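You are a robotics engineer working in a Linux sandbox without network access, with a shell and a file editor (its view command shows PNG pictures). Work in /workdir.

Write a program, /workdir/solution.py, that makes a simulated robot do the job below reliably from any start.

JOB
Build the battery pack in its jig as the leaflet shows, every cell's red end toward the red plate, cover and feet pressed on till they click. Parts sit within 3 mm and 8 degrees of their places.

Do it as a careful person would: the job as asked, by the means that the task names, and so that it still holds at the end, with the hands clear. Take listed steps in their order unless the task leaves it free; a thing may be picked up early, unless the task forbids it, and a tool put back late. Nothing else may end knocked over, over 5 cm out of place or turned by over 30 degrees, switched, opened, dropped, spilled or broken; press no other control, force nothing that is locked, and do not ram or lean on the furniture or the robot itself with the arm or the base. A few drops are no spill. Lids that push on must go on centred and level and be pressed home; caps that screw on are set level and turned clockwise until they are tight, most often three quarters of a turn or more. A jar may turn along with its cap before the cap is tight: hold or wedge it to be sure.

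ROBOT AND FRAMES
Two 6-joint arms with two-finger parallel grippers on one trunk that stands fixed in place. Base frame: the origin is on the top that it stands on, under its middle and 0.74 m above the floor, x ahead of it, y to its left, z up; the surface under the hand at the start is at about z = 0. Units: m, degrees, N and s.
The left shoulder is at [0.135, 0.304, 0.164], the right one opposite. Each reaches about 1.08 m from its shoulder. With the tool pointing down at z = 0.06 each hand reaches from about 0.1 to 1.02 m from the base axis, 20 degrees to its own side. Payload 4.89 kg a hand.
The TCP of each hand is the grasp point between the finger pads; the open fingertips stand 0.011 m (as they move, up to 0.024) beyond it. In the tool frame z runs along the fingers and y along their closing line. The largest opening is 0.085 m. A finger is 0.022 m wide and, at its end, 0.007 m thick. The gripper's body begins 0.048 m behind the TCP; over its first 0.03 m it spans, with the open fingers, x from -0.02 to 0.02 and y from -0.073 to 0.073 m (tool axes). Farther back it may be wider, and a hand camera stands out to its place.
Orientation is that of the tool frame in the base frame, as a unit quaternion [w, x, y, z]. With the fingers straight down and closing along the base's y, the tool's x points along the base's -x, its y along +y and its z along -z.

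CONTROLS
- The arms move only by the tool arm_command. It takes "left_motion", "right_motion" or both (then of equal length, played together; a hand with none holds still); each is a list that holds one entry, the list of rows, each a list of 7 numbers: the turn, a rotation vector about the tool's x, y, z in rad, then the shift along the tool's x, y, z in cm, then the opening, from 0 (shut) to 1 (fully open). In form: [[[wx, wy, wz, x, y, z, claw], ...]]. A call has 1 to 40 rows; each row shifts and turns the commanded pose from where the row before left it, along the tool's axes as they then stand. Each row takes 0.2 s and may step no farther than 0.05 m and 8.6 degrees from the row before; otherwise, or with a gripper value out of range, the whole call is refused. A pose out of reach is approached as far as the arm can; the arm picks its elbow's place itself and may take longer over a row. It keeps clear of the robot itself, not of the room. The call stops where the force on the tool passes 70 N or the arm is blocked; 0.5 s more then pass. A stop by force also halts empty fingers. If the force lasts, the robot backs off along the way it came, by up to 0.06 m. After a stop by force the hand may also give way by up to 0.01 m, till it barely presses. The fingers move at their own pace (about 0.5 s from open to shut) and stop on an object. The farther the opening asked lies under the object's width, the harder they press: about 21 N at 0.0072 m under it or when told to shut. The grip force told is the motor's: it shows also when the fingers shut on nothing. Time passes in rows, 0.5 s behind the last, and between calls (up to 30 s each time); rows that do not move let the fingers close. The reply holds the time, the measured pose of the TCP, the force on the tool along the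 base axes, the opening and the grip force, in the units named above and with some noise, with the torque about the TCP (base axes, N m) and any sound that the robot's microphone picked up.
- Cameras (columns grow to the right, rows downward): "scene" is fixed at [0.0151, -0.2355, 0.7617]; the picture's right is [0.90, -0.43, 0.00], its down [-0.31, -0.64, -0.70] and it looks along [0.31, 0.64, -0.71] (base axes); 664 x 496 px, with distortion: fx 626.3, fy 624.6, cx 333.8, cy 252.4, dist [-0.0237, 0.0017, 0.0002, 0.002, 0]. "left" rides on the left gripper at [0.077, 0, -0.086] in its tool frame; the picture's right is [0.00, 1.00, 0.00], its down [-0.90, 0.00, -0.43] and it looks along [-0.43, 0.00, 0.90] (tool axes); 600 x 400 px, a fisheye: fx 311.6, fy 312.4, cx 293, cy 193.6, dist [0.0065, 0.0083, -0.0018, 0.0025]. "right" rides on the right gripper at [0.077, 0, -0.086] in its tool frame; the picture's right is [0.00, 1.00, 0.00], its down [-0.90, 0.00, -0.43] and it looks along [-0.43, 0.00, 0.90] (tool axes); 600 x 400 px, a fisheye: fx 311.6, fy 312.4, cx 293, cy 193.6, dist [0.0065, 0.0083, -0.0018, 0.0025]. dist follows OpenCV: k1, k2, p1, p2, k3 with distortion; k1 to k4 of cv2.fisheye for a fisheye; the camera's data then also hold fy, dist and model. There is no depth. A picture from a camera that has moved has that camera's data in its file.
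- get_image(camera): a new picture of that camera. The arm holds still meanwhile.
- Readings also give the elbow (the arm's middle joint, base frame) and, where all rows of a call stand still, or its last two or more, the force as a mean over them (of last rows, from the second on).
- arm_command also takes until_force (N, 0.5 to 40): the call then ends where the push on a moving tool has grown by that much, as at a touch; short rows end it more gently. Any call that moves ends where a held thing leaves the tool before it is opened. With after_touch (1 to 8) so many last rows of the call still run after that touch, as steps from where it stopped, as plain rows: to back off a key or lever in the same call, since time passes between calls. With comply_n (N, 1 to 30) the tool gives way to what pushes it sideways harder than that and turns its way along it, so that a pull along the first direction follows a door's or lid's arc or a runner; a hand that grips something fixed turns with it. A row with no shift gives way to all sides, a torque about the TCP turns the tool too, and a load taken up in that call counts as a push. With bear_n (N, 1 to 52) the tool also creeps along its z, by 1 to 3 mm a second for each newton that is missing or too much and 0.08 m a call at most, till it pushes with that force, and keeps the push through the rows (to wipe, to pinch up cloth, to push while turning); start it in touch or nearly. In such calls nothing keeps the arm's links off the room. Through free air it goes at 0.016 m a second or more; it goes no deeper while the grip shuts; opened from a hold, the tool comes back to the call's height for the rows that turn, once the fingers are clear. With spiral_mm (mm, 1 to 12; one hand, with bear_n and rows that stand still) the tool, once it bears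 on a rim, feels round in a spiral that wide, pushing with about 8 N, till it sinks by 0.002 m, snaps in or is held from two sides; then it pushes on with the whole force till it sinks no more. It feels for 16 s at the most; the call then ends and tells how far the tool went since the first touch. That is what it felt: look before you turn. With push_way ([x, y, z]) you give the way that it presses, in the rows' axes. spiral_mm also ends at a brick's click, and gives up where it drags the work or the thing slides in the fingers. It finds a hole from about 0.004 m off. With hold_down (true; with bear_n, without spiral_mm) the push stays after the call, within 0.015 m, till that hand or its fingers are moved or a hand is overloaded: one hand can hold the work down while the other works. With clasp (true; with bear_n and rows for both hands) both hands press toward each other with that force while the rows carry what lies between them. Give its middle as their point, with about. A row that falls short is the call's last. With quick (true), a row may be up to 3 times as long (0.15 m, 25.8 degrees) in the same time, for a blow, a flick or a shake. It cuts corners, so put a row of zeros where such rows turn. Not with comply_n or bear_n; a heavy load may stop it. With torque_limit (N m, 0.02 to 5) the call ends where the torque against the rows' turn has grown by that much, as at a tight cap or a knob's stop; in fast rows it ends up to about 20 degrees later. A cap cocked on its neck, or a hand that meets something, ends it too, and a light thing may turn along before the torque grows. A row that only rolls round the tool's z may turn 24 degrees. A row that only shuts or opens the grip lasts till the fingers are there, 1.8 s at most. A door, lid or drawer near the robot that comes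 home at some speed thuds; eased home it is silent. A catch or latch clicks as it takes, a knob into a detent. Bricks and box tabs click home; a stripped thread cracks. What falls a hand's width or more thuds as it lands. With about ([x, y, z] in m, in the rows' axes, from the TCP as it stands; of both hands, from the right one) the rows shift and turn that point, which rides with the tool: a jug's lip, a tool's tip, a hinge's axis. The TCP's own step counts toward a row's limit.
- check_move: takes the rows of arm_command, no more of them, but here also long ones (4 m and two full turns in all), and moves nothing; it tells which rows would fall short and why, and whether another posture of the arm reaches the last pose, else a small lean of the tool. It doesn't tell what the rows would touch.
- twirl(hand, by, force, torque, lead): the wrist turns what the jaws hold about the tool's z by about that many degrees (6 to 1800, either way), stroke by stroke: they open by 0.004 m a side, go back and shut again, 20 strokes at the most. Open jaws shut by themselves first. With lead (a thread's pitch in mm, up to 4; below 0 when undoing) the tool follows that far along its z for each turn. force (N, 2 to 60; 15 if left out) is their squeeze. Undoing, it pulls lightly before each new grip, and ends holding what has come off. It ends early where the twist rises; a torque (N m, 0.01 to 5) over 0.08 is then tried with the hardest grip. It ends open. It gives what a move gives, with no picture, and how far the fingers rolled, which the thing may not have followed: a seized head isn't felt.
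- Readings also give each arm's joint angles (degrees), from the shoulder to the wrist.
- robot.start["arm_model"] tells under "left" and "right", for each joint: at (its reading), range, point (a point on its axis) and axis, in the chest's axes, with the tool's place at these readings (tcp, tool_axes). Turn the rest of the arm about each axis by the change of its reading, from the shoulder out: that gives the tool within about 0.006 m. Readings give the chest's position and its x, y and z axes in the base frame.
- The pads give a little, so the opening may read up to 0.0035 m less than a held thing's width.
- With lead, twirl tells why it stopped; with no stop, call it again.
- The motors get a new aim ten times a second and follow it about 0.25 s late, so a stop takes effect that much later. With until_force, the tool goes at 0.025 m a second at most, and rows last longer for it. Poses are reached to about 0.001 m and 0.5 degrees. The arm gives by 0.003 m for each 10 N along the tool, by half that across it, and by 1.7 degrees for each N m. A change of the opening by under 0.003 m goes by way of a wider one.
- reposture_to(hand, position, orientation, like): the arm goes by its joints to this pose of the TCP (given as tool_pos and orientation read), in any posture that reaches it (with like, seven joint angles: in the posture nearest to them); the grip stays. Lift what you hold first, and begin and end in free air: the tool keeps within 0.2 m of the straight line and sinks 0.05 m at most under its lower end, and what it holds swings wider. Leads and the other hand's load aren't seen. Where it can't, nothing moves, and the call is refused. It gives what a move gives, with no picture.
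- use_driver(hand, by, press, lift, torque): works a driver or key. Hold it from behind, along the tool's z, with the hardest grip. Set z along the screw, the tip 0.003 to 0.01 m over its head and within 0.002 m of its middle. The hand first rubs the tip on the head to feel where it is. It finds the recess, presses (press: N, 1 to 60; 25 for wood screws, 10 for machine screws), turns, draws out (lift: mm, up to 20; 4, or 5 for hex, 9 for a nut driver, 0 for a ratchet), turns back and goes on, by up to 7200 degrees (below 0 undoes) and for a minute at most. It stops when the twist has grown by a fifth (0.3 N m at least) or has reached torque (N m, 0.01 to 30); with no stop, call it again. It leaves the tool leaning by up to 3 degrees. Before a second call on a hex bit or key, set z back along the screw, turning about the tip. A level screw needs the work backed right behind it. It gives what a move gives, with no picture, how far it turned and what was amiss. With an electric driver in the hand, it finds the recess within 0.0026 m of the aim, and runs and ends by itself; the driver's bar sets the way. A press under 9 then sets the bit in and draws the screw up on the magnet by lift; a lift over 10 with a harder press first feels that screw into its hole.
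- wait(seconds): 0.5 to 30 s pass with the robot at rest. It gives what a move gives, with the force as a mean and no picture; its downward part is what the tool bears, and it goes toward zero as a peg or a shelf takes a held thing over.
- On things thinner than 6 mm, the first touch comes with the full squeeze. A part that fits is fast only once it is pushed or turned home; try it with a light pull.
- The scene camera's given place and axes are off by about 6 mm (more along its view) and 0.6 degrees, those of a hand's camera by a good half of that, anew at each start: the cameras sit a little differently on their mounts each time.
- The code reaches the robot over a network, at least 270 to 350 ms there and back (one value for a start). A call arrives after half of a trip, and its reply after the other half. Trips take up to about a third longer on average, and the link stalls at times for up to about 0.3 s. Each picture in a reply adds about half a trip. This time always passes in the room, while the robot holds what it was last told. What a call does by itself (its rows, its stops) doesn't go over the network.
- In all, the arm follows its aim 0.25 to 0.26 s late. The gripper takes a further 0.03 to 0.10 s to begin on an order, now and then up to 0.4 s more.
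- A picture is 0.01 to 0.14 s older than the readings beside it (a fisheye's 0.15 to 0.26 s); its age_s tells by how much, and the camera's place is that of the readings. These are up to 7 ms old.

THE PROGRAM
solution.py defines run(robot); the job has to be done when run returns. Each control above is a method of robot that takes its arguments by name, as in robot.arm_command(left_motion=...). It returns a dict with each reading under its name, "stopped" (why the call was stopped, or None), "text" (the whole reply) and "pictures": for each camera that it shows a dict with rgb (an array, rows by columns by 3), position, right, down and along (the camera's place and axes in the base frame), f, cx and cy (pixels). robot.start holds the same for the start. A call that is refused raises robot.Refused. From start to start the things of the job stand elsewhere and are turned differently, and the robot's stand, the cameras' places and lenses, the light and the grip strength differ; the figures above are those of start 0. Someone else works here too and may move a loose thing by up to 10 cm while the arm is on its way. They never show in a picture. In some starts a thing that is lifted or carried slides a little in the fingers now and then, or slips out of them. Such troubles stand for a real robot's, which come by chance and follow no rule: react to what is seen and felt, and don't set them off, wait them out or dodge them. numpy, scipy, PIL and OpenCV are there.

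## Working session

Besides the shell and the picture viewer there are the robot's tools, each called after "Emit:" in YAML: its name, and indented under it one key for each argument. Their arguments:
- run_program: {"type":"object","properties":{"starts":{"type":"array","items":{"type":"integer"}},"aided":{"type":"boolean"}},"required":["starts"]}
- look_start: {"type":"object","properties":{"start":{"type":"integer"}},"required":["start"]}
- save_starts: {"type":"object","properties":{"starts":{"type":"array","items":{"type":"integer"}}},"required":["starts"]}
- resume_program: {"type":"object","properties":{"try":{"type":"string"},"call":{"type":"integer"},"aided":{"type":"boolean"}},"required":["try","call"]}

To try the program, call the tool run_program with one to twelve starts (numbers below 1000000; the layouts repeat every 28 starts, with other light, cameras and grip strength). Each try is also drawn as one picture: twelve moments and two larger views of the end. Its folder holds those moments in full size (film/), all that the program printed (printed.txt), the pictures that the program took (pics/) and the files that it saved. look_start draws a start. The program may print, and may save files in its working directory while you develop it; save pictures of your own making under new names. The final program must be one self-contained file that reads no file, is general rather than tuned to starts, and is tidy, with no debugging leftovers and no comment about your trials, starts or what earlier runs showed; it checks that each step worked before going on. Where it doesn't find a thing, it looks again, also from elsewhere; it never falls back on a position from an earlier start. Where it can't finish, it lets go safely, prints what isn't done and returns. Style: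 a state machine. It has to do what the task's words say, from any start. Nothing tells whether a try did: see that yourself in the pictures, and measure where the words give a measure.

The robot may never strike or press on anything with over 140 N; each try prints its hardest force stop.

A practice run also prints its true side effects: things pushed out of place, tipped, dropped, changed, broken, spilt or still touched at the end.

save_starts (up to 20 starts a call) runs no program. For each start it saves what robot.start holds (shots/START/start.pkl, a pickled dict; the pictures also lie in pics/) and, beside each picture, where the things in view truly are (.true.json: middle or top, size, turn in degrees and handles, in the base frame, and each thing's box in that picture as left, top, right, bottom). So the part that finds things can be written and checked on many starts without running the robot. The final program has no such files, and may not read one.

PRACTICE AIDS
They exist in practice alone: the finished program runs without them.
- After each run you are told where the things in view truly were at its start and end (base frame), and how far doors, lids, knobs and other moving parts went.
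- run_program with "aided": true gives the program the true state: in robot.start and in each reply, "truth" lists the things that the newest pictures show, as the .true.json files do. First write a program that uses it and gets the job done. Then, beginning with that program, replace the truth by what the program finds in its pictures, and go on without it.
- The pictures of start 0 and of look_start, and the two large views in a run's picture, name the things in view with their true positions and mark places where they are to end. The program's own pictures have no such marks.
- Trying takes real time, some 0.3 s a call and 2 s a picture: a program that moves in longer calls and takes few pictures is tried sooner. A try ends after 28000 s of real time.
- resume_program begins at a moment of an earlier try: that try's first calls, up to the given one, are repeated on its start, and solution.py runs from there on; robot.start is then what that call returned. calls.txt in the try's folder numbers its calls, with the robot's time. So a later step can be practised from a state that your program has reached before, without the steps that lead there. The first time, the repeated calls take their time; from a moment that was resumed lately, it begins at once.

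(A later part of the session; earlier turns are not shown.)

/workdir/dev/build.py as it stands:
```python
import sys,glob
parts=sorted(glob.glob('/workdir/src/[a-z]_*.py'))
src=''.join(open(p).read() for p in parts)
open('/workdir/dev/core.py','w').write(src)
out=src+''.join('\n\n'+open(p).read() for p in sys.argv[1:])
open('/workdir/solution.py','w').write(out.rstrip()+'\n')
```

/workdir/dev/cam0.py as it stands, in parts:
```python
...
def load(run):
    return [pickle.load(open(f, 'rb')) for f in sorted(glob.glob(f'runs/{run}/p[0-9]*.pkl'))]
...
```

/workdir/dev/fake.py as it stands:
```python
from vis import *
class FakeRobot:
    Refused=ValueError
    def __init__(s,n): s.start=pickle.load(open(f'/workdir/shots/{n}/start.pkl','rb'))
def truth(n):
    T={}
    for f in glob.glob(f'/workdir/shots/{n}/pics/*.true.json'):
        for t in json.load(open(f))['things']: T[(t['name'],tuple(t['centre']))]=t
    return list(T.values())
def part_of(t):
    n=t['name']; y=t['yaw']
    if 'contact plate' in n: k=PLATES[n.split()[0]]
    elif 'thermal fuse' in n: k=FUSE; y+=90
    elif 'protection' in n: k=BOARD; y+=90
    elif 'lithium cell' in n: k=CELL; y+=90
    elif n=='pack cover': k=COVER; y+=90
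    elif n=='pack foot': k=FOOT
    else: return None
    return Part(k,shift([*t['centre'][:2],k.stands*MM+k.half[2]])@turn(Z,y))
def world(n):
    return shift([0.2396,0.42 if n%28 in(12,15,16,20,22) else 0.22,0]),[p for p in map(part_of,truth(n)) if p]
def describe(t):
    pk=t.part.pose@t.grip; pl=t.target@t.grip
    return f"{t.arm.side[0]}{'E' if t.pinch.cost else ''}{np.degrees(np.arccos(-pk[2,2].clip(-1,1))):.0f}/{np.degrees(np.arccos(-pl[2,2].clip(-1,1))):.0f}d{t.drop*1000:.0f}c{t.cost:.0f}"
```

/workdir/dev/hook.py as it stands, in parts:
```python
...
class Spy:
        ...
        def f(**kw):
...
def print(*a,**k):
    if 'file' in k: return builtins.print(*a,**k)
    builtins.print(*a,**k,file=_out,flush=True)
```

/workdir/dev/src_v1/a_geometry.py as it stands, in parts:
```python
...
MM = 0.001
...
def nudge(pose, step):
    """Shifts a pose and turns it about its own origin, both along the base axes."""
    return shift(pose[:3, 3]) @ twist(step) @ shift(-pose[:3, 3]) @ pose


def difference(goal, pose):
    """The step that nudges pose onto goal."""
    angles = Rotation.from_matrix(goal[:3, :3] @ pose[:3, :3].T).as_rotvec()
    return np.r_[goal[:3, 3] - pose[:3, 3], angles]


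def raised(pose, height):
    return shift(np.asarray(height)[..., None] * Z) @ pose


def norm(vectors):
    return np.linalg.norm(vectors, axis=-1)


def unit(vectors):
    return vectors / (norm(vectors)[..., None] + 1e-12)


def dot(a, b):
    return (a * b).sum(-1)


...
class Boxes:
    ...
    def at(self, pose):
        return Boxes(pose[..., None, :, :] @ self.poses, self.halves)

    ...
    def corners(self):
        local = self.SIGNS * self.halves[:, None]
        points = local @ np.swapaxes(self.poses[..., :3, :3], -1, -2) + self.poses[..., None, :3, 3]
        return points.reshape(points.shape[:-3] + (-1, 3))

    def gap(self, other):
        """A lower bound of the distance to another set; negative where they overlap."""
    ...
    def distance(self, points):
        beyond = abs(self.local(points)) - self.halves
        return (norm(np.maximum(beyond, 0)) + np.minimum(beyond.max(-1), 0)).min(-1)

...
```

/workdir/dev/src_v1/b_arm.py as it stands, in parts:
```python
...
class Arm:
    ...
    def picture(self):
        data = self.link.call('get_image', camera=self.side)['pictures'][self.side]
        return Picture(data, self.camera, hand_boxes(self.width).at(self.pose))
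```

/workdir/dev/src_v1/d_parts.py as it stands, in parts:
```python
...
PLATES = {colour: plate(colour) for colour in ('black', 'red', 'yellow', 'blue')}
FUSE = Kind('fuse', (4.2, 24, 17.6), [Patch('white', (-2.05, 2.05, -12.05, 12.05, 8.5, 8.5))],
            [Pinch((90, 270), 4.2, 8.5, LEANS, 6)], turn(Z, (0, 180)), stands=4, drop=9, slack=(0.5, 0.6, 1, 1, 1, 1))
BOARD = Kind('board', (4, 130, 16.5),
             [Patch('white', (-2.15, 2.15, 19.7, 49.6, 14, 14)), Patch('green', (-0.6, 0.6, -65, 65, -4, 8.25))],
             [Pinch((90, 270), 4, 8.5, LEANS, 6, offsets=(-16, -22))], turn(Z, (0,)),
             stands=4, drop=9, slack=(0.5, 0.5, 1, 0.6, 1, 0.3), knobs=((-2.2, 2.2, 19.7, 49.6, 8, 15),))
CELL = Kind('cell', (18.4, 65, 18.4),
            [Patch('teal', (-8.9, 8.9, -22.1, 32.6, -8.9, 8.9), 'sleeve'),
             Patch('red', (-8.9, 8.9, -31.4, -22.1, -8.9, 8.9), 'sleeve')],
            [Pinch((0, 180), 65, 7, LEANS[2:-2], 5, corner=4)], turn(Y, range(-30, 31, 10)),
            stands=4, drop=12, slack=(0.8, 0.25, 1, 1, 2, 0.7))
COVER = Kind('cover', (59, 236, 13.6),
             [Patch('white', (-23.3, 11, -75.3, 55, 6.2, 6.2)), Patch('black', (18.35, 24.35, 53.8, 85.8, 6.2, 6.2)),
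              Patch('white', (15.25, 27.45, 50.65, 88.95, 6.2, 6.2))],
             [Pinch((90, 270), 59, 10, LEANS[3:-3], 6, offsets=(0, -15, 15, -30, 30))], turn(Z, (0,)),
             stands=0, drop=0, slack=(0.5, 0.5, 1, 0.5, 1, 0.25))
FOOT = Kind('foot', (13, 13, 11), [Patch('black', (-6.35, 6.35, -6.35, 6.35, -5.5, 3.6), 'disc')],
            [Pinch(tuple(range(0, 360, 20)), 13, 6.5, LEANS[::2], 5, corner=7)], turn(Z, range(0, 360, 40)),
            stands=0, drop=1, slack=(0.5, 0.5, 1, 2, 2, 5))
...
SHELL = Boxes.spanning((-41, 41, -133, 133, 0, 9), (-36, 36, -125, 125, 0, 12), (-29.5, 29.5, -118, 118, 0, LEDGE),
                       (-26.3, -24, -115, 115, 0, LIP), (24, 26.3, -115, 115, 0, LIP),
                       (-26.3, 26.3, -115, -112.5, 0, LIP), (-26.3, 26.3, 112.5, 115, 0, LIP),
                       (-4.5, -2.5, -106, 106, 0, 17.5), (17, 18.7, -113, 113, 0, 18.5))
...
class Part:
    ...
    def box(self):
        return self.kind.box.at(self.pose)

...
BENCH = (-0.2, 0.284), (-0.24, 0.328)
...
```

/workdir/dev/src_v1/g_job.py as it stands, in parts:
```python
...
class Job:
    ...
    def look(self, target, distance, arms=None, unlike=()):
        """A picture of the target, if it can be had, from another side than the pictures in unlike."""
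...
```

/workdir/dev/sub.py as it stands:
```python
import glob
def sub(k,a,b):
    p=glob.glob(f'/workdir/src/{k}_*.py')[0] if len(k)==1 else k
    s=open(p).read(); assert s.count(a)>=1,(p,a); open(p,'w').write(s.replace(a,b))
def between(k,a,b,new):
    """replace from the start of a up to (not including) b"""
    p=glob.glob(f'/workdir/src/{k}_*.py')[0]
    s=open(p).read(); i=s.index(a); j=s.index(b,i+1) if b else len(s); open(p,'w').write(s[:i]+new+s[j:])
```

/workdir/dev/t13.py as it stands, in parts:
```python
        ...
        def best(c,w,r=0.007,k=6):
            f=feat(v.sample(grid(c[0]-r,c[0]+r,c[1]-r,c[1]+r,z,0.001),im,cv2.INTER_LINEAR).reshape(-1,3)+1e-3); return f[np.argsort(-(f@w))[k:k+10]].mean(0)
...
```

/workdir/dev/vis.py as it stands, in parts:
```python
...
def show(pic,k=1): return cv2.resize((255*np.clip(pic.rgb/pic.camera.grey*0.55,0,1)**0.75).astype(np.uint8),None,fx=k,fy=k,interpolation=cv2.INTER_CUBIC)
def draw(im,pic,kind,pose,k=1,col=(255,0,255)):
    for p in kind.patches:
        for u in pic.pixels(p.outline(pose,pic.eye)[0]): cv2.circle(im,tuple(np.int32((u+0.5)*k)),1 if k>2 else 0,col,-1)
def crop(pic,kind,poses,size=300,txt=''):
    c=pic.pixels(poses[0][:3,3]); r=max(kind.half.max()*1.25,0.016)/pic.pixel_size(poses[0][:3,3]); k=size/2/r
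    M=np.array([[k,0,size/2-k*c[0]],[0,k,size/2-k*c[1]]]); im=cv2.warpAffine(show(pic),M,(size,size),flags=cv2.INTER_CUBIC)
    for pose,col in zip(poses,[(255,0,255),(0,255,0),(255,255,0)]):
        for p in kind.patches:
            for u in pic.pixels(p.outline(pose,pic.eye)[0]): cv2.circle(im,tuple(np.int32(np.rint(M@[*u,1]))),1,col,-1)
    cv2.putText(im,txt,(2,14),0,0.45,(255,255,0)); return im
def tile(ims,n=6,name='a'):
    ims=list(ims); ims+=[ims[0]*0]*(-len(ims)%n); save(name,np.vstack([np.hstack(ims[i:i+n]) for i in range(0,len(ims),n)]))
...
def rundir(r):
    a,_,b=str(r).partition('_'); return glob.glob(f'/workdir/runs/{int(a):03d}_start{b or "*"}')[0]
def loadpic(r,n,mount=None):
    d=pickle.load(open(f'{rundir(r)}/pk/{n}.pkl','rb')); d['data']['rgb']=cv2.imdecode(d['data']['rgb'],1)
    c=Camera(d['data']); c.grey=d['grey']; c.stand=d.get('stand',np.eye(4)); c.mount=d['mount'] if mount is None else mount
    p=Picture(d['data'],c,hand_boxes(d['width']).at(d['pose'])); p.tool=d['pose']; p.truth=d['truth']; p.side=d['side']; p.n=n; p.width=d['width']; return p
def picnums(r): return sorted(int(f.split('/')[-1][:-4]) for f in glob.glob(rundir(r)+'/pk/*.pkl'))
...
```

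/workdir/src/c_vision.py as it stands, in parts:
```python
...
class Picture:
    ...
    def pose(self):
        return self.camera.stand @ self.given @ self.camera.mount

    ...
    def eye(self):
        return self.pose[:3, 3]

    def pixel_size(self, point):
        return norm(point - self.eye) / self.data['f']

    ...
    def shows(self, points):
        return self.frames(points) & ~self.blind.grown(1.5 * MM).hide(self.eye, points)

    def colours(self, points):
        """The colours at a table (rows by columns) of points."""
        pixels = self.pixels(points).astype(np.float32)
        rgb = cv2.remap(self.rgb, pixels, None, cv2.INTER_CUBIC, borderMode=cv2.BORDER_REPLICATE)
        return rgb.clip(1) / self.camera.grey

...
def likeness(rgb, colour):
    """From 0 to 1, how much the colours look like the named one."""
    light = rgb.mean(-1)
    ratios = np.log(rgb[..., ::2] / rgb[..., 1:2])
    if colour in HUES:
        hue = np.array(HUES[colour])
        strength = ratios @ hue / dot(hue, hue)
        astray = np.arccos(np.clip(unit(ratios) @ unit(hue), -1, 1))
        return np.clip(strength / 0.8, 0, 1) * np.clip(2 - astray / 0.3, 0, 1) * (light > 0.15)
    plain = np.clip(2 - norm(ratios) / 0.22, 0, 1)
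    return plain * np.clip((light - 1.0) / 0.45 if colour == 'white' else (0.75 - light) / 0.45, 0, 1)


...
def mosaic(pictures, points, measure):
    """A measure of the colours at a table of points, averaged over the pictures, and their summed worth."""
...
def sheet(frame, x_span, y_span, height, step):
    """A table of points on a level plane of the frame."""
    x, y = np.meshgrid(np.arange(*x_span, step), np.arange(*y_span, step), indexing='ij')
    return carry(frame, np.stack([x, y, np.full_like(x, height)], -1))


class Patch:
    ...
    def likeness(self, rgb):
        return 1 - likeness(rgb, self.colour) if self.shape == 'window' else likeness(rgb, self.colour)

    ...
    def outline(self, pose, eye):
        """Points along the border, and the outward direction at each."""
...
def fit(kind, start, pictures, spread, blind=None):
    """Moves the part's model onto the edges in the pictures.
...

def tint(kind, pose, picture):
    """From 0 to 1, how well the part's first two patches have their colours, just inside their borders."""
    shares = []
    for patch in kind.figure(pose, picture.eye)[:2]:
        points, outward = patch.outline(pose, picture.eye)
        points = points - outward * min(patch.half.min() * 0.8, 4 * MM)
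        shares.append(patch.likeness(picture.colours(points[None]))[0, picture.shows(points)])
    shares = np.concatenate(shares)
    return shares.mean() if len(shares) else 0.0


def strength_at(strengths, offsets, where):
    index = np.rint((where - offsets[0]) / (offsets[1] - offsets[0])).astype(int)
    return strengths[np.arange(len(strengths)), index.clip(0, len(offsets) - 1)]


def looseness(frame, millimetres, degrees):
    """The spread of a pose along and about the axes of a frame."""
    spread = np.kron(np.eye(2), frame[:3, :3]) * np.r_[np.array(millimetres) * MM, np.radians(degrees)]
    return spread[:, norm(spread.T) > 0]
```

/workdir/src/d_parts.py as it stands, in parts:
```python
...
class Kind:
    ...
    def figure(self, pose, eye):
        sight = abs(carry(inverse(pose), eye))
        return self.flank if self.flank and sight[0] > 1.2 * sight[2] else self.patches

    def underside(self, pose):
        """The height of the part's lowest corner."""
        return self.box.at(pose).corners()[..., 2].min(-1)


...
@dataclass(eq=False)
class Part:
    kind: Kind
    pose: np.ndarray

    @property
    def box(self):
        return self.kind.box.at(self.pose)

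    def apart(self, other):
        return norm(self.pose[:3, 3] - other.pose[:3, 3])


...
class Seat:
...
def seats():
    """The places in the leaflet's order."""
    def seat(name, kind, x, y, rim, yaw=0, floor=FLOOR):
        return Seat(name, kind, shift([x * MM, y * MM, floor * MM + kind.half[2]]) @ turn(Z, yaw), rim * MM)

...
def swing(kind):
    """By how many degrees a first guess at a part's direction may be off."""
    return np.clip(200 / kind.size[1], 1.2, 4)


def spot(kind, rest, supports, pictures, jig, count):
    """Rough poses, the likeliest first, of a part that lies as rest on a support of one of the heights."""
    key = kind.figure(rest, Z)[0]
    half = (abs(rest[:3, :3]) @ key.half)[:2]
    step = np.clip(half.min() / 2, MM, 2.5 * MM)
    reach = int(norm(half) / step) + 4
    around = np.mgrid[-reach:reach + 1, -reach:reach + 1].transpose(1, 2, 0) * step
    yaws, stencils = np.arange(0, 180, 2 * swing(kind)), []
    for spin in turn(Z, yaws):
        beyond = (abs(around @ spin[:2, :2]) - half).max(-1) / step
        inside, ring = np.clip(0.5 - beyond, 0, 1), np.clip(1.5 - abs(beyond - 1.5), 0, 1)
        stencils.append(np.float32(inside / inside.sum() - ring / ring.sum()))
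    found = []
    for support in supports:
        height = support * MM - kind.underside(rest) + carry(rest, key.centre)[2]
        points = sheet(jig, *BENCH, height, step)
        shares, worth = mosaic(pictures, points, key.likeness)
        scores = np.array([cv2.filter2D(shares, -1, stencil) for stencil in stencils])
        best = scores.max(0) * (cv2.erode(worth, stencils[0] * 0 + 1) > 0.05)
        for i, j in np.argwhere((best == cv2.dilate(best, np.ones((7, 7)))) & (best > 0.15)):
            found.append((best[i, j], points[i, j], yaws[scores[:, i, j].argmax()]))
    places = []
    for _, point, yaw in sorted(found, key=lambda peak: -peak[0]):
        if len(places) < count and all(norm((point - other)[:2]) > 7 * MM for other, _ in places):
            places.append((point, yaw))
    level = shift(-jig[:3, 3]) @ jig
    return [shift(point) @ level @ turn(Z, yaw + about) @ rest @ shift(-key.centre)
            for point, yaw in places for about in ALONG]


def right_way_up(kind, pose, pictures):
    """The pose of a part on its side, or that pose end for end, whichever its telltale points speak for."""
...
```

```bash
cd /workdir; cat > src/f_bench.py <<'E'
# ---------------------------------------------------------------- what is on the bench

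# The kinds that are hardest to mistake come first, so that their places are ruled out for the others.
KINDS = (CELL, COVER, PLATES['red'], PLATES['yellow'], PLATES['blue'], BOARD, FUSE, PLATES['black'], FOOT)
SUPPORTS = (0, 4, 8, 12, 16, 21, 26)


def levelled(pose):
    """The pose turned, by as little as it takes, until one of its axes is upright."""
    axis = max((*pose[:3, :3].T, *-pose[:3, :3].T), key=lambda axis: axis[2])
    return nudge(pose, np.r_[0, 0, 0, unit(np.cross(axis, Z)) * np.arccos(min(axis[2], 1))])


class Bench:
    """The jig, the loose parts and the seats, as far as they have been seen.

    upset holds the kinds of which one may have fallen; hints are places that need another look.
    """

    def __init__(self):
        self.jig = None
        self.parts, self.hints, self.upset = [], [], set()
        self.seats = seats()

    def loose(self, kind):
        return [part for part in self.parts if part.kind is kind]

    def missing(self, kind):
        return sum(seat.kind is kind and seat.part is None for seat in self.seats) - len(self.loose(kind))

    def things(self, but=None):
        """Boxes round everything that the fingers must not touch."""
        parts = self.parts + [seat.part for seat in self.seats if seat.part]
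        return sum((part.box for part in parts if part is not but), SHELL.at(self.jig))

    def measure(self, part, pictures):
        """Fits the part to the pictures that show it best. From 0 to 1, how well they agree; None if too few do."""
        kind, blind = part.kind, self.things(but=part)
        key = kind.figure(part.pose, part.pose[:3, 3] + Z)[0].box.at(part.pose).corners()
        views = [picture for picture in pictures if picture.shows(key).mean() > 0.7]
        views = sorted(views, key=lambda picture: picture.pixel_size(part.pose[:3, 3]))[:4]
        if len(views) < 2:
            return None
        level = looseness(np.eye(4), (1.5, 1.5, 0), (0, 0, swing(kind)))
        if part.fallen:
            levers = np.sqrt(dot(kind.half, kind.half) - kind.half ** 2)
            match = fit(kind, part.pose, views, looseness(part.pose, (2, 2, 2), np.degrees(3 * MM / levers)), blind)
            flat = levelled(match.pose)
            support = min((0, kind.stands * MM), key=lambda height: abs(height - kind.underside(flat)))
            if abs(support - kind.underside(flat)) < 2.5 * MM:
                lying = fit(kind, raised(flat, support - kind.underside(flat)), views, level, blind)
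                match = lying if lying.found > match.found - 0.06 else match
        else:
            match = fit(kind, part.pose, views, level, blind)
        part.pose = match.pose
        if kind.telltale and abs(part.pose[2, 2]) < 0.5:
            part.pose = right_way_up(kind, part.pose, views)
        return match.found * np.median([tint(kind, part.pose, view) for view in views])

    def possible(self, part):
        """Whether the part would lie clear of the jig and of the known parts, or at most rest on them."""
        return part.box.gap(self.things(but=part)) > (-3 * MM if part.fallen else 2 * MM)

    def candidates(self, kind, pictures):
        things, count = self.things(), self.missing(kind) + 2
        parts = [Part(kind, pose) for pose in spot(kind, UPRIGHT[0], [kind.stands], pictures, self.jig, things, count)]
        for rest in kind.rests[:2] if kind in self.upset else ():
            parts += [Part(kind, pose, True) for pose in spot(kind, rest, SUPPORTS, pictures, self.jig, things, count)]
        return parts

    def survey(self, pictures):
        """Forgets the loose parts that the pictures contradict, and adds the missing ones that they show."""
        self.hints = []
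        for part in list(self.parts):
            again = Part(part.kind, part.pose, part.fallen)
            self.parts.remove(part)
            score = self.measure(again, pictures)
            if score is None or score > 0.35:
                self.parts.append(part)
        for kind in KINDS:
            if self.missing(kind) <= 0:
                continue
            scores = {part: self.measure(part, pictures) for part in self.candidates(kind, pictures)}
            self.last = scores
            for part in sorted(scores, key=lambda part: 0.05 * part.fallen - (scores[part] or 0)):
                if self.missing(kind) > 0 and self.possible(part):
                    if (scores[part] or 0) > 0.5:
                        self.parts.append(part)
                    elif scores[part] is None or scores[part] > 0.3:
                        self.hints.append(part.pose[:3, 3])


E
cd dev; python3 - <<'E'
from sub import *
sub('d','''def spot(kind, rest, supports, pictures, jig, count):
    """Rough poses, the likeliest first, of a part that lies as rest on a support of one of the heights."""''','''def spot(kind, rest, supports, pictures, jig, taken, count):
    """Rough poses, the likeliest first, of a part that lies as rest on a support of one of the heights.

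    Places within the boxes that are taken are passed over.
    """''')
sub('d','''            found.append((best[i, j], points[i, j], yaws[scores[:, i, j].argmax()]))''','''            if taken.distance(points[i, j]) > -MM:
                found.append((best[i, j], points[i, j], yaws[scores[:, i, j].argmax()]))''')
sub('d','''class Part:
    kind: Kind
    pose: np.ndarray
''','''class Part:
    kind: Kind
    pose: np.ndarray
    fallen: bool = False
''')
sub('/workdir/dev/vis.py','for p in kind.patches:','for p in kind.figure(pose,pic.eye):')
E
cat > y1.py <<'E'
# initial searches
from fake import *
def first(r):
    d=rundir(r); f=sorted(glob.glob(d+'/snap/*_PLAN.pkl'),key=lambda f:int(f.split('/')[-1].split('_')[0]))
    if not f: return
    s=pickle.load(open(f[0],'rb')); N=int(f[0].split('/')[-1].split('_')[0]); P=[]
    for n in [n for n in picnums(r) if n<=N]:
        p=loadpic(r,n); a=s['arms'][p.side=='right']; p.camera.mount,p.camera.stand=a[2]; p.camera.grey=a[3]; P.append(p)
    return s,P
if __name__=='__main__':
  for r in sys.argv[1:]:
    x=first(r)
    if not x: continue
    s,P=x; b=Bench(); b.jig=s['jig']; t0=time.time(); out=[]
    old=[Part(KINDS[k],p) for k,p in s['parts']]
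    cand=Bench.candidates; S={}
    def c2(self,kind,pics):
        S[kind]=cand(self,kind,pics); return S[kind]
    Bench.candidates=c2; me=Bench.measure; SC={}
    def m2(self,part,pics): SC[part]=me(self,part,pics); return SC[part]
    Bench.measure=m2
    b.survey(P); Bench.candidates=cand; Bench.measure=me
    for k in KINDS:
        acc=[SC[p] for p in b.loose(k)]; rej=[SC[p] or 0 for p in S[k] if p not in b.parts and all(p.apart(q)>0.005 for q in b.loose(k))]
        err=max([min([p.apart(q)+0.02*norm(difference(p.pose,q.pose)[3:])*(k in(CELL,COVER,BOARD)) for q in old if q.kind is k]) for p in b.loose(k)] or [0])
        out.append(f"{k.name[:3]}{'!MISS' if b.missing(k) else ''} {min(acc or [0]):.2f}/{max(rej or [0]):.2f} e{err*1000:.1f}")
    print(r,len(P),' | '.join(out),f'{time.time()-t0:.0f}s',flush=True)
E
cd ..; python3 dev/build.py; cd dev; (python3 y1.py 15_12 15_3 15_4 15_5 15_6 15_7 16_0 16_10 > /tmp/a.txt &  python3 y1.py 16_11 16_13 16_17 16_2 16_8 16_9 > /tmp/b.txt; wait); cat /tmp/a.txt /tmp/b.txt
```

```text
15_12 30 cel 0.72/0.42 e0.1 | cov!MISS 0.00/0.42 e0.0 | red 0.83/0.13 e0.6 | yel 0.83/0.00 e1.0 | blu 0.83/0.00 e0.5 | boa!MISS 0.00/0.28 e0.0 | fus 0.79/0.18 e0.0 | bla 0.60/0.39 e0.3 | foo 0.56/0.27 e0.2 29s
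15_3 18 cel 0.71/0.42 e0.4 | cov!MISS 0.00/0.34 e0.0 | red 0.75/0.04 e0.0 | yel 0.88/0.00 e0.4 | blu 0.81/0.00 e0.0 | boa!MISS 0.00/0.36 e0.0 | fus 0.67/0.24 e0.2 | bla 0.79/0.65 e0.1 | foo 0.86/0.39 e0.4 19s
15_4 16 cel 0.70/0.43 e0.0 | cov!MISS 0.00/0.31 e0.0 | red 0.78/0.08 e0.1 | yel 0.88/0.00 e0.0 | blu 0.83/0.00 e0.1 | boa!MISS 0.00/0.32 e0.0 | fus!MISS 0.00/0.49 e0.0 | bla 0.66/0.30 e0.0 | foo 0.86/0.30 e0.3 18s
15_5 18 cel 0.72/0.48 e0.0 | cov!MISS 0.00/0.23 e0.0 | red 0.75/0.09 e0.1 | yel 0.73/0.09 e0.2 | blu 0.78/0.00 e0.0 | boa!MISS 0.00/0.35 e0.0 | fus!MISS 0.00/0.30 e0.0 | bla 0.61/0.30 e0.1 | foo 0.94/0.38 e0.1 21s
15_6 18 cel 0.73/0.42 e0.3 | cov!MISS 0.00/0.39 e0.0 | red 0.86/0.60 e0.0 | yel 0.90/0.00 e0.1 | blu 0.84/0.62 e0.0 | boa!MISS 0.00/0.31 e0.0 | fus 0.54/0.42 e0.0 | bla 0.63/0.30 e0.0 | foo 0.90/0.26 e0.2 19s
15_7 16 cel!MISS 0.71/0.44 e0.0 | cov!MISS 0.00/0.10 e0.0 | red 0.76/0.25 e0.1 | yel 0.92/0.08 e0.0 | blu 0.86/0.00 e0.2 | boa!MISS 0.00/0.31 e0.0 | fus!MISS 0.00/0.38 e0.0 | bla 0.78/0.36 e0.0 | foo 0.92/0.38 e0.0 16s
16_0 16 cel 0.71/0.42 e0.1 | cov!MISS 0.00/0.32 e0.0 | red 0.82/0.10 e0.0 | yel 0.77/0.00 e0.0 | blu 0.78/0.00 e0.0 | boa!MISS 0.00/0.37 e0.0 | fus 0.51/0.50 e436.2 | bla 0.80/0.00 e0.1 | foo 0.83/0.32 e0.3 14s
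16_10 23 cel 0.75/0.47 e0.0 | cov!MISS 0.00/0.31 e0.0 | red 0.71/0.00 e0.9 | yel 0.87/0.07 e0.7 | blu 0.77/0.00 e0.0 | boa!MISS 0.00/0.31 e0.0 | fus 0.52/0.30 e0.0 | bla 0.59/0.26 e0.9 | foo 0.86/0.35 e0.8 18s
16_11 17 cel 0.69/0.42 e0.1 | cov!MISS 0.00/0.27 e0.0 | red 0.80/0.02 e0.1 | yel 0.63/0.07 e0.0 | blu 0.88/0.00 e0.1 | boa!MISS 0.00/0.31 e0.0 | fus 0.55/0.12 e0.0 | bla 0.58/0.16 e0.0 | foo 0.75/0.39 e0.0 20s
16_13 16 cel 0.71/0.41 e0.1 | cov!MISS 0.00/0.36 e0.0 | red 0.80/0.09 e0.0 | yel 0.86/0.07 e0.0 | blu 0.88/0.00 e0.1 | boa!MISS 0.00/0.41 e0.0 | fus!MISS 0.00/0.43 e0.0 | bla 0.76/0.20 e0.0 | foo 0.83/0.28 e0.0 19s
16_17 17 cel 0.69/0.42 e0.1 | cov!MISS 0.00/0.37 e0.0 | red 0.69/0.02 e0.0 | yel 0.70/0.00 e0.2 | blu 0.79/0.00 e0.0 | boa!MISS 0.00/0.34 e0.0 | fus!MISS 0.00/0.37 e0.0 | bla!MISS 0.00/0.48 e0.0 | foo 0.83/0.42 e0.5 19s
16_2 16 cel 0.71/0.52 e0.2 | cov!MISS 0.00/0.25 e0.0 | red 0.78/0.01 e0.0 | yel 0.81/0.06 e0.0 | blu 0.80/0.00 e0.0 | boa!MISS 0.00/0.24 e0.0 | fus 0.60/0.25 e0.0 | bla 0.57/0.24 e0.0 | foo 0.80/0.31 e0.2 19s
16_8 23 cel 0.72/0.42 e0.1 | cov!MISS 0.00/0.38 e0.0 | red 0.86/0.09 e0.4 | yel 0.78/0.06 e0.3 | blu 0.84/0.00 e0.1 | boa!MISS 0.00/0.38 e0.0 | fus!MISS 0.00/0.49 e0.0 | bla 0.74/0.34 e0.3 | foo 0.74/0.26 e0.4 24s
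16_9 18 cel 0.70/0.44 e0.2 | cov!MISS 0.00/0.38 e0.0 | red 0.67/0.02 e0.1 | yel 0.73/0.00 e0.3 | blu 0.81/0.00 e0.0 | boa!MISS 0.00/0.40 e0.0 | fus 0.50/0.27 e0.3 | bla 0.67/0.00 e0.3 | foo 0.74/0.28 e0.4 20s
```

```bash
cd /workdir/dev; cat > y2.py <<'E'
from y1 import *
for r in sys.argv[1:]:
    s,P=first(r); b=Bench(); b.jig=s['jig']; b.parts=[Part(KINDS[k],p) for k,p in s['parts']]
    for part in b.parts:
        kind=part.kind
        if kind in (COVER,BOARD,FUSE,PLATES['black']):
            key = kind.patches[0].box.at(part.pose).corners()
            views = sorted([p for p in P if p.shows(key).mean() > 0.7], key=lambda picture: picture.pixel_size(part.pose[:3, 3]))[:4]
            m=fit(kind,part.pose,views,looseness(np.eye(4), (1.5, 1.5, 0), (0, 0, swing(kind))),b.things(but=part))
            T=[]
            for v in views:
                t=[]
                for patch in kind.figure(m.pose,v.eye)[:2]:
                    pts,out=patch.outline(m.pose,v.eye); pts=pts-out*min(patch.half.min()*0.8,4*MM)
                    t.append(f'{patch.likeness(v.colours(pts[None]))[0,v.shows(pts)].mean():.2f}')
                T.append('/'.join(t)+('F' if kind.figure(m.pose,v.eye) is kind.flank else ''))
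            c=spot(kind,UPRIGHT[0],[kind.stands],P,b.jig,b.things(but=part),3)
            print(r,kind.name,round(m.found,2),T,[ (difference(x,part.pose)[[0,1,2,5]]*1000).round().astype(int).tolist() for x in c[:2]])
E
python3 y2.py 15_4 15_5 16_0 16_17
```

```text
15_4 cover 0.83 ['0.61/nan', '0.45/0.00', '0.26/0.04'] [[-12, -20, 0, 3120], [1, -1, 0, -21]]
15_4 board 0.71 ['0.38/0.46', '0.62/0.26', '0.79/0.47', '0.51/0.13F'] [[-1, 0, 0, -19], [-4, 69, 0, 3123]]
15_4 fuse 0.97 ['0.66', '0.36'] [[0, 0, 0, 19], [0, 0, 0, -3122]]
15_4 black plate 0.83 ['0.66/0.67', '0.91/0.96'] [[0, -1, 0, 21], [0, -1, 0, -3121]]
15_5 board 0.79 ['0.88/0.23', '0.57/0.28', '0.51/0.39', '0.51/0.11'] [[1, 0, 0, 22], [-3, 69, 0, -3120]]
15_5 fuse 0.74 ['0.22', '0.15', '0.84', '0.18F'] [[0, -1, 0, -3076], [0, -1, 0, 66]]
15_5 black plate 0.72 ['0.97/0.80', '0.80/0.72', '0.93/0.90', '0.83/0.62F'] [[1, 0, 0, -3083], [1, 0, 0, 58]]
15_5 cover 0.98 ['0.39/0.00', '0.37/0.00'] [[-12, -20, 0, 3128], [1, 0, 0, -13]]
16_0 cover 0.71 ['0.59/0.39', '0.31/0.08', '0.66/0.07'] [[2, -2, 0, -20], [-10, -22, 0, 3122]]
16_0 board 0.75 ['0.85/0.42', '0.69/0.28', '0.62/0.30', '0.66/0.25'] [[0, 0, 0, 21], [-7, 69, 0, -3121]]
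16_0 fuse 0.83 ['0.82', '0.30', '0.60'] [[0, 0, 0, 29], [0, 0, 0, -3112]]
16_0 black plate 0.89 ['0.90/0.62', '0.83/0.68'] [[0, 2, 0, 20], [0, 2, 0, -3122]]
16_17 fuse 0.73 ['0.55', '0.44', '0.87', '0.23F'] [[0, 1, 0, -3102], [0, 1, 0, 40]]
16_17 black plate 0.71 ['0.55/0.49', '0.93/0.76', '0.87/0.54F'] [[0, 0, 0, -3110], [0, 0, 0, 32]]
16_17 board 0.77 ['0.59/0.24', '0.76/0.40', '0.70/0.04'] [[0, 0, 0, -2], [0, 70, 0, 3140]]
16_17 cover 0.95 ['0.74/0.00', '0.55/0.00'] [[2, 0, 0, 0], [-11, -21, 0, 3141]]/workdir/dev/y2.py:15: RuntimeWarning: Mean of empty slice.
  t.append(f'{patch.likeness(v.colours(pts[None]))[0,v.shows(pts)].mean():.2f}')
numpy/_core/_methods.py:144: RuntimeWarning: invalid value encountered in divide
  ret = ret.dtype.type(ret / rcount)
```

```bash
cd /workdir/dev; python3 - <<'E'
from sub import *
sub('c','min(patch.half.min() * 0.8, 4 * MM)','min(0.8 * patch.half[patch.half > 0].min(), 3 * MM)')
sub('/workdir/dev/y2.py','min(patch.half.min()*0.8,4*MM)','min(0.8 * patch.half[patch.half > 0].min(), 3 * MM)')
E
cd ..; python3 dev/build.py; cd dev; python3 y2.py 15_4 15_5 16_0 16_17 2>/dev/null;  (python3 y1.py 15_12 15_3 15_4 15_5 15_6 15_7 16_0 16_10 > /tmp/a.txt &  python3 y1.py 16_11 16_13 16_17 16_2 16_8 16_9 > /tmp/b.txt; wait); cat /tmp/a.txt /tmp/b.txt
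```

```text
15_4 cover 0.83 ['0.91/nan', '0.94/0.49', '0.97/0.91'] [[-12, -20, 0, 3120], [1, -1, 0, -21]]
15_4 board 0.71 ['0.74/0.46', '0.85/0.26', '0.87/0.47', '0.51/0.13F'] [[-1, 0, 0, -19], [-4, 69, 0, 3123]]
15_4 fuse 0.97 ['1.00', '1.00'] [[0, 0, 0, 19], [0, 0, 0, -3122]]
15_4 black plate 0.83 ['0.66/0.67', '0.91/0.96'] [[0, -1, 0, 21], [0, -1, 0, -3121]]
15_5 board 0.79 ['0.98/0.23', '0.93/0.28', '0.87/0.39', '1.00/0.11'] [[1, 0, 0, 22], [-3, 69, 0, -3120]]
15_5 fuse 0.74 ['0.91', '1.00', '1.00', '0.18F'] [[0, -1, 0, -3076], [0, -1, 0, 66]]
15_5 black plate 0.72 ['0.97/0.80', '0.80/0.72', '0.93/0.90', '0.83/0.62F'] [[1, 0, 0, -3083], [1, 0, 0, 58]]
15_5 cover 0.98 ['0.97/0.91', '0.99/0.89'] [[-12, -20, 0, 3128], [1, 0, 0, -13]]
16_0 cover 0.71 ['0.93/0.43', '0.80/0.81', '1.00/0.53'] [[2, -2, 0, -20], [-10, -22, 0, 3122]]
16_0 board 0.75 ['0.90/0.42', '0.94/0.28', '0.88/0.30', '0.95/0.25'] [[0, 0, 0, 21], [-7, 69, 0, -3121]]
16_0 fuse 0.83 ['1.00', '0.79', '0.95'] [[0, 0, 0, 29], [0, 0, 0, -3112]]
16_0 black plate 0.89 ['0.90/0.62', '0.83/0.68'] [[0, 2, 0, 20], [0, 2, 0, -3122]]
16_17 fuse 0.73 ['1.00', '0.96', '1.00', '0.23F'] [[0, 1, 0, -3102], [0, 1, 0, 40]]
16_17 black plate 0.71 ['0.55/0.49', '0.93/0.76', '0.87/0.54F'] [[0, 0, 0, -3110], [0, 0, 0, 32]]
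16_17 board 0.77 ['0.99/0.24', '1.00/0.40', '1.00/0.04'] [[0, 0, 0, -2], [0, 70, 0, 3140]]
16_17 cover 0.95 ['1.00/0.43', '1.00/0.87'] [[2, 0, 0, 0], [-11, -21, 0, 3141]]
15_12 30 cel 0.72/0.42 e0.1 | cov 0.86/0.31 e0.2 | red 0.83/0.13 e0.6 | yel 0.83/0.00 e1.0 | blu 0.83/0.00 e0.5 | boa!MISS 0.00/0.46 e0.0 | fus 0.94/0.50 e0.0 | bla 0.60/0.39 e0.3 | foo 0.63/0.27 e0.2 28s
15_3 18 cel 0.71/0.42 e0.4 | cov 0.86/0.28 e0.0 | red 0.75/0.04 e0.0 | yel 0.88/0.00 e0.4 | blu 0.81/0.00 e0.0 | boa 0.52/0.30 e0.2 | fus 0.89/0.40 e0.2 | bla 0.79/0.65 e0.1 | foo 0.86/0.39 e0.4 19s
15_4 16 cel 0.69/0.43 e0.0 | cov 0.77/0.32 e0.0 | red 0.78/0.08 e0.1 | yel 0.88/0.00 e0.0 | blu 0.83/0.00 e0.1 | boa!MISS 0.00/0.44 e0.0 | fus 0.97/0.52 e0.1 | bla 0.66/0.30 e0.0 | foo 0.87/0.12 e0.3 17s
15_5 18 cel 0.73/0.49 e0.0 | cov 0.92/0.29 e0.0 | red 0.75/0.09 e0.1 | yel 0.73/0.09 e0.2 | blu 0.78/0.00 e0.0 | boa!MISS 0.00/0.49 e0.0 | fus 0.70/0.51 e0.2 | bla 0.61/0.33 e0.1 | foo 0.94/0.35 e0.1 21s
15_6 18 cel 0.74/0.42 e0.3 | cov 0.68/0.41 e0.0 | red 0.86/0.60 e0.0 | yel 0.90/0.00 e0.1 | blu 0.84/0.62 e0.0 | boa!MISS 0.00/0.46 e0.0 | fus 0.96/0.47 e0.0 | bla 0.63/0.30 e0.0 | foo 0.91/0.28 e0.2 20s
15_7 16 cel!MISS 0.71/0.44 e0.0 | cov!MISS 0.00/0.13 e0.0 | red 0.76/0.25 e0.1 | yel 0.92/0.08 e0.0 | blu 0.86/0.00 e0.2 | boa!MISS 0.00/0.47 e0.0 | fus 0.96/0.45 e0.0 | bla 0.78/0.36 e0.0 | foo 0.92/0.37 e0.0 17s
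16_0 16 cel 0.72/0.42 e0.1 | cov 0.58/0.28 e0.0 | red 0.82/0.10 e0.0 | yel 0.77/0.00 e0.0 | blu 0.78/0.00 e0.0 | boa!MISS 0.00/0.48 e0.0 | fus 0.79/0.56 e0.0 | bla 0.80/0.00 e0.1 | foo 0.83/0.34 e0.3 13s
16_10 23 cel 0.76/0.47 e0.0 | cov 0.69/0.30 e0.3 | red 0.71/0.00 e0.9 | yel 0.87/0.07 e0.7 | blu 0.77/0.00 e0.0 | boa!MISS 0.00/0.42 e0.0 | fus 0.93/0.47 e0.0 | bla 0.59/0.26 e0.9 | foo 0.87/0.30 e0.8 17s
16_11 17 cel 0.70/0.43 e0.1 | cov 0.65/0.36 e0.0 | red 0.80/0.02 e0.1 | yel 0.63/0.07 e0.0 | blu 0.88/0.00 e0.1 | boa!MISS 0.00/0.42 e0.0 | fus 0.86/0.40 e0.0 | bla 0.58/0.16 e0.0 | foo 0.75/0.39 e0.0 20s
16_13 16 cel 0.72/0.42 e0.1 | cov 0.67/0.42 e0.0 | red 0.80/0.09 e0.0 | yel 0.86/0.07 e0.0 | blu 0.88/0.00 e0.1 | boa 0.51/0.30 e0.0 | fus 0.78/0.52 e0.0 | bla 0.76/0.20 e0.0 | foo 0.84/0.61 e0.0 18s
16_17 17 cel 0.70/0.43 e0.1 | cov 0.83/0.29 e0.0 | red 0.69/0.02 e0.0 | yel 0.70/0.00 e0.2 | blu 0.79/0.00 e0.0 | boa 0.52/0.31 e0.4 | fus 0.71/0.39 e0.3 | bla!MISS 0.00/0.48 e0.0 | foo 0.84/0.40 e0.5 19s
16_2 16 cel 0.71/0.53 e0.2 | cov 0.76/0.33 e0.0 | red 0.78/0.01 e0.0 | yel 0.81/0.06 e0.0 | blu 0.80/0.00 e0.0 | boa!MISS 0.00/0.42 e0.0 | fus 0.87/0.36 e0.0 | bla 0.57/0.24 e0.0 | foo 0.81/0.35 e0.2 19s
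16_8 23 cel 0.72/0.42 e0.1 | cov 0.70/0.46 e0.3 | red 0.86/0.09 e0.4 | yel 0.78/0.06 e0.3 | blu 0.84/0.00 e0.1 | boa!MISS 0.00/0.50 e0.0 | fus 0.88/0.45 e0.0 | bla 0.74/0.34 e0.3 | foo 0.78/0.26 e0.4 23s
16_9 18 cel 0.69/0.45 e0.2 | cov 0.88/0.27 e0.0 | red 0.67/0.02 e0.1 | yel 0.73/0.00 e0.3 | blu 0.81/0.00 e0.0 | boa 0.52/0.29 e0.5 | fus 0.79/0.43 e0.3 | bla 0.67/0.00 e0.3 | foo 0.75/0.26 e0.4 20s
```

```bash
cd /workdir/dev; python3 - <<'E'
from sub import *
sub('c',"(0.75 - light) / 0.45, 0, 1)","(0.8 - light) / 0.4, 0, 1)")
between('c','def tint(','def strength_at','''def tint(kind, pose, picture):
    """From 0 to 1, how well the part's first two patches have their colours, just inside their borders."""
    shares = []
    for patch in kind.figure(pose, picture.eye)[:2]:
        points, outward = patch.outline(pose, picture.eye)
        inset = min(0.8 * patch.half[patch.half > 0].min(), 3 * MM)
        points = points - outward * inset
        if inset > MM:
            shares += list(patch.likeness(picture.colours(points[None]))[0, picture.shows(points)])
    return np.mean(shares) if shares else 0.0


''')
sub('/workdir/dev/y2.py',"if kind in (COVER,BOARD,FUSE,PLATES['black']):","if kind in (COVER,CELL):")
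E
cd ..; python3 dev/build.py; cd dev; python3 y2.py 15_7 2>/dev/null; python3 - <<'E'
from y1 import *
s,P=first('15_7'); b=Bench(); b.jig=s['jig']
pts=sheet(b.jig,*BENCH,0.015,0.001)
ims=[]
m=[mosaic(P,pts,lambda rgb:rgb[...,i]) for i in range(3)]
ims.append(np.uint8(np.clip(np.stack([x[0] for x in m],-1)*0.55,0,1)**0.75*255))
ims.append(np.uint8(np.clip(np.stack([m[0][1]]*3,-1),0,1)**0.5*255))
tile([im[::-1,::-1] for im in ims],2)
E
```

```text
15_7 cell 0.93 ['0.98/0.92', '0.88/0.94', '0.92/0.94', '0.93/0.94'] [[-12, -1, 0, -3040], [-22, -3, 0, 101]]
15_7 cell 0.93 ['0.99/0.92', '0.90/0.97', '0.90/0.97', '0.93/0.94'] [[14, 0, 0, 3135], [4, 0, 0, -6]]
15_7 cell 0.88 ['0.94/0.72', '0.94/0.72', '0.93/0.75', '0.92/0.95'] [[3, 0, 0, -8], [-8, -1, 0, 3133]]
15_7 cell 0.89 ['0.91/0.71', '0.92/0.43', '0.92/0.71', '0.95/0.83'] [[4, 1, 0, -7], [-7, 1, 0, 3134]]
15_7 cell 0.86 ['0.98/0.66', '0.92/0.73', '0.92/0.74', '0.94/0.70'] [[-14, 0, 0, -6], [-24, -1, 0, 3136]]
15_7 cell 0.86 ['0.98/0.89', '0.92/0.63', '0.93/0.73', '0.92/0.73'] [[2, 2, 0, -6], [-8, 1, 0, 3136]]
15_7 cover 0.92 ['0.93/0.73', '0.98/0.45', '0.80/0.85', '0.95/0.96'] [[-1, 34, 0, 25], [-13, 14, 0, -3116]]
```

View /workdir/view/a.png

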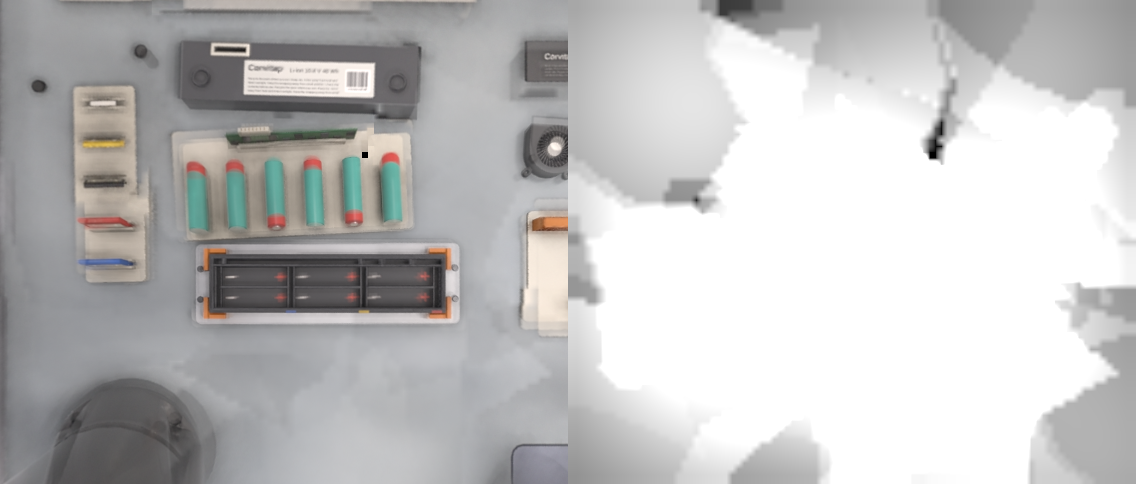

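```bash
cd /workdir/dev; python3 - <<'E'
from sub import *
sub('d',"(cv2.erode(worth, stencils[0] * 0 + 1) > 0.05)","(cv2.blur(np.float32(worth > 0.05), stencils[0].shape) > 0.85)")
E
cat > y3.py <<'E'
# practice drops
from fake import *
ims=[]
for r in sys.argv[2:]:
    for i,e in enumerate(pickle.load(open(rundir(r)+'/drops.pkl','rb'))):
        kind=KINDS[e['kind']]; t=e['truth']
        b=Bench(); b.jig=e['jig']; b.parts=[Part(KINDS[k],p) for k,p in e['parts']]; b.upset={kind}
        n0=len(b.loose(kind)); seatsleft=[s for s in b.seats]
        for k in KINDS:
            for s in [s for s in b.seats if s.kind is k][len(b.loose(k))+(k is kind):]: b.seats.remove(s)
        P=[loadpic(r,n) for n in e['ns']]; t0=time.time(); old=list(b.parts)
        cands=b.candidates(kind,P); sc={p:b.measure(p,P) for p in cands}
        order=sorted(sc,key=lambda p:0.05*p.fallen-(sc[p] or 0)); order=[p for p in order if b.possible(p)] or order
        best=order[0]; err=best.pose[:3,3]-t['centre']
        rest=[sc[p] or 0 for p in order if norm(p.pose[:3,3]-t['centre'])>0.012]
        tilt=np.degrees(np.arccos(abs(best.pose[2,2]).clip(0,1)))
        print(r,i,kind.name,e['mode'],'true z',t['foot_top_z'],'tilt',t['tilt'],'| score %.2f other %.2f'%(sc[best] or 0,max(rest or [0])),'err',(err*1000).round().astype(int),'tilt %.0f'%tilt,'F'*best.fallen,'under %.1f'%(kind.underside(best.pose)*1000),'%.0fs'%(time.time()-t0),flush=True)
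        v=min(P,key=lambda p:p.pixel_size(best.pose[:3,3])+1*(not p.shows(best.pose[None,:3,3])[0]))
        ims.append(crop(v,kind,[best.pose],200,f'{r} {i} {sc[best] or 0:.2f}'))
tile(ims,8,sys.argv[1])
E
cd ..; python3 dev/build.py; cd dev; (python3 y3.py a 19_0 19_9 > /tmp/a.txt 2>&1 & python3 y3.py b 19_13 > /tmp/b.txt 2>&1; wait); cat /tmp/a.txt /tmp/b.txt
```

```text
19_0 0 black plate way true z [0.0, 0.005] tilt 90 | score 0.71 other 0.52 err [-1  0  0] tilt 90 F under 0.0 8s
19_0 1 red plate way true z [0.008, 0.033] tilt 104 | score 0.83 other 0.27 err [ 0  0 -1] tilt 63 F under 5.2 9s
19_0 2 yellow plate seat true z [0.017, 0.031] tilt 72 | score 0.33 other 0.33 err [ 7 18 -3] tilt 76 F under 15.8 9s
19_0 3 blue plate way true z [0.0, 0.012] tilt 82 | score 0.88 other 0.34 err [-1  0  0] tilt 72 F under -2.1 11s
19_0 4 board seat true z [0.009, 0.032] tilt 0 | score 0.37 other 0.37 err [ -64 -144    2] tilt 87 F under 16.6 11s
19_0 5 fuse lift true z [0.01, 0.014] tilt 90 | score 0.92 other 0.00 err [ 0  1 -1] tilt 87 F under 8.5 6s
19_0 6 cell seat true z [0.008, 0.028] tilt 4 | score 0.89 other 0.77 err [-1  0 -1] tilt 2 F under 7.3 2s
19_0 7 cell seat true z [0.005, 0.038] tilt 32 | score 0.94 other 0.88 err [-1  0  0] tilt 8 F under 7.8 3s
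19_0 8 cell seat true z [0.008, 0.037] tilt 10 | score 0.91 other 0.73 err [ 0  0 -1] tilt 7 F under 8.9 2s
19_0 9 cell way true z [0.007, 0.035] tilt 101 | score 0.82 other 0.82 err [ 21 -72   1] tilt 7 F under 8.8 2s
19_0 10 cell lift true z [0.004, 0.023] tilt 1 | score 0.91 other 0.57 err [0 0 0] tilt 0  under 4.0 3s
19_0 11 cell way true z [0.011, 0.038] tilt 52 | score 0.76 other 0.76 err [103  59 -11] tilt 0  under 4.0 3s
19_0 12 cover way true z [0.0, 0.017] tilt 0 | score 0.85 other 0.25 err [ 0  0 -1] tilt 0 F under 0.7 4s
19_0 13 foot way true z [-0.002, 0.015] tilt 90 | score 0.63 other 0.16 err [ 0  0 -2] tilt 0  under 0.0 2s
19_0 14 foot lift true z [0.0, 0.011] tilt 0 | score 0.97 other 0.31 err [ 0  0 -1] tilt 0  under 0.0 3s
19_9 0 black plate way true z [0.0, 0.005] tilt 90 | score 0.73 other 0.00 err [0 0 0] tilt 90 F under 0.0 6s
19_9 1 red plate lift true z [0.004, 0.023] tilt 11 | score 0.86 other 0.36 err [-2  0  0] tilt 0  under 4.0 8s
19_9 2 yellow plate way true z [0.0, 0.005] tilt 90 | score 0.86 other 0.22 err [0 0 0] tilt 90 F under 0.0 8s
19_9 3 blue plate way true z [0.0, 0.012] tilt 95 | score 0.86 other 0.29 err [ 0  0 -1] tilt 80 F under -1.8 8s
19_9 4 board way true z [0.022, 0.026] tilt 90 | score 0.64 other 0.64 err [11 68  0] tilt 84 F under 19.4 11s
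19_9 5 fuse seat true z [0.009, 0.027] tilt 0 | score 0.00 other 0.00 err [143 100  -5] tilt 0  under 4.0 5s
19_9 6 cell way true z [0.0, 0.026] tilt 143 | score 0.83 other 0.72 err [0 0 0] tilt 0  under 4.0 3s
19_9 7 cell lift true z [0.003, 0.024] tilt 10 | score 0.68 other 0.08 err [0 0 0] tilt 0  under 4.0 2s
19_9 8 cell way true z [0.001, 0.028] tilt 149 | score 0.89 other 0.83 err [ 0 -1 -1] tilt 0  under 4.0 3s
19_9 9 cell way true z [0.0, 0.026] tilt 127 | score 0.90 other 0.78 err [0 0 0] tilt 0  under 4.0 3s
19_9 10 cell lift true z [0.004, 0.023] tilt 0 | score 0.93 other 0.93 err [ -1 100   0] tilt 0  under 4.0 3s
19_9 11 cell way true z [0.0, 0.026] tilt 145 | score 0.94 other 0.86 err [0 0 0] tilt 0  under 4.0 3s
19_9 12 cover lift true z [0.0, 0.017] tilt 0 | score 0.78 other 0.23 err [ 0  0 -2] tilt 0  under 0.0 3s
19_9 13 foot seat true z [0.006, 0.024] tilt 90 | score 0.43 other 0.43 err [ 64 -19  -8] tilt 90 F under 0.0 2s
19_9 14 foot seat true z [0.006, 0.024] tilt 90 | score 0.45 other 0.49 err [ 131 -115  -10] tilt 0  under 0.0 2s
19_13 0 black plate seat true z [0.008, 0.037] tilt 16 | score 0.00 other 0.00 err [170  84 -10] tilt 0  under 4.0 7s
19_13 1 red plate way true z [0.004, 0.009] tilt 90 | score 0.80 other 0.25 err [ 7 -2 -5] tilt 7 F under -9.5 9s
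19_13 2 yellow plate way true z [0.0, 0.019] tilt 0 | score 0.83 other 0.00 err [0 0 4] tilt 0  under 4.0 7s
19_13 3 blue plate way true z [0.0, 0.005] tilt 90 | score 0.84 other 0.27 err [1 0 0] tilt 90 F under 0.0 11s
19_13 4 board lift true z [0.004, 0.027] tilt 0 | score 0.65 other 0.49 err [ 0  0 -4] tilt 0  under 4.0 11s
19_13 5 fuse way true z [0.0, 0.011] tilt 80 | score 0.61 other 0.00 err [0 1 1] tilt 79 F under -1.3 6s
19_13 6 cell lift true z [0.004, 0.023] tilt 1 | score 0.91 other 0.00 err [0 0 0] tilt 0  under 4.0 4s
19_13 7 cell lift true z [0.004, 0.023] tilt 1 | score 0.91 other 0.88 err [0 0 0] tilt 0  under 4.0 4s
19_13 8 cell way true z [-0.001, 0.02] tilt 99 | score 0.90 other 0.82 err [0 0 0] tilt 0 F under 0.0 3s
19_13 9 cell way true z [0.003, 0.025] tilt 95 | score 0.84 other 0.86 err [ 52 -40  -1] tilt 0  under 4.0 2s
19_13 10 cell seat true z [0.008, 0.028] tilt 6 | score 0.84 other 0.84 err [123   9  -5] tilt 0  under 4.0 3s
19_13 11 cell lift true z [0.002, 0.024] tilt 12 | score 0.92 other 0.92 err [ 0 40  0] tilt 0  under 4.0 4s
19_13 12 cover lift true z [0.0, 0.017] tilt 0 | score 0.79 other 0.27 err [ 0  1 -2] tilt 0  under 0.0 5s
19_13 13 foot way true z [-0.002, 0.015] tilt 90 | score 0.70 other 0.19 err [ 0  0 -1] tilt 80 F under -2.4 2s
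19_13 14 foot seat true z [0.007, 0.023] tilt 90 | score 0.89 other 0.89 err [ 70 222  -9] tilt 25 F under -2.4 2s
```

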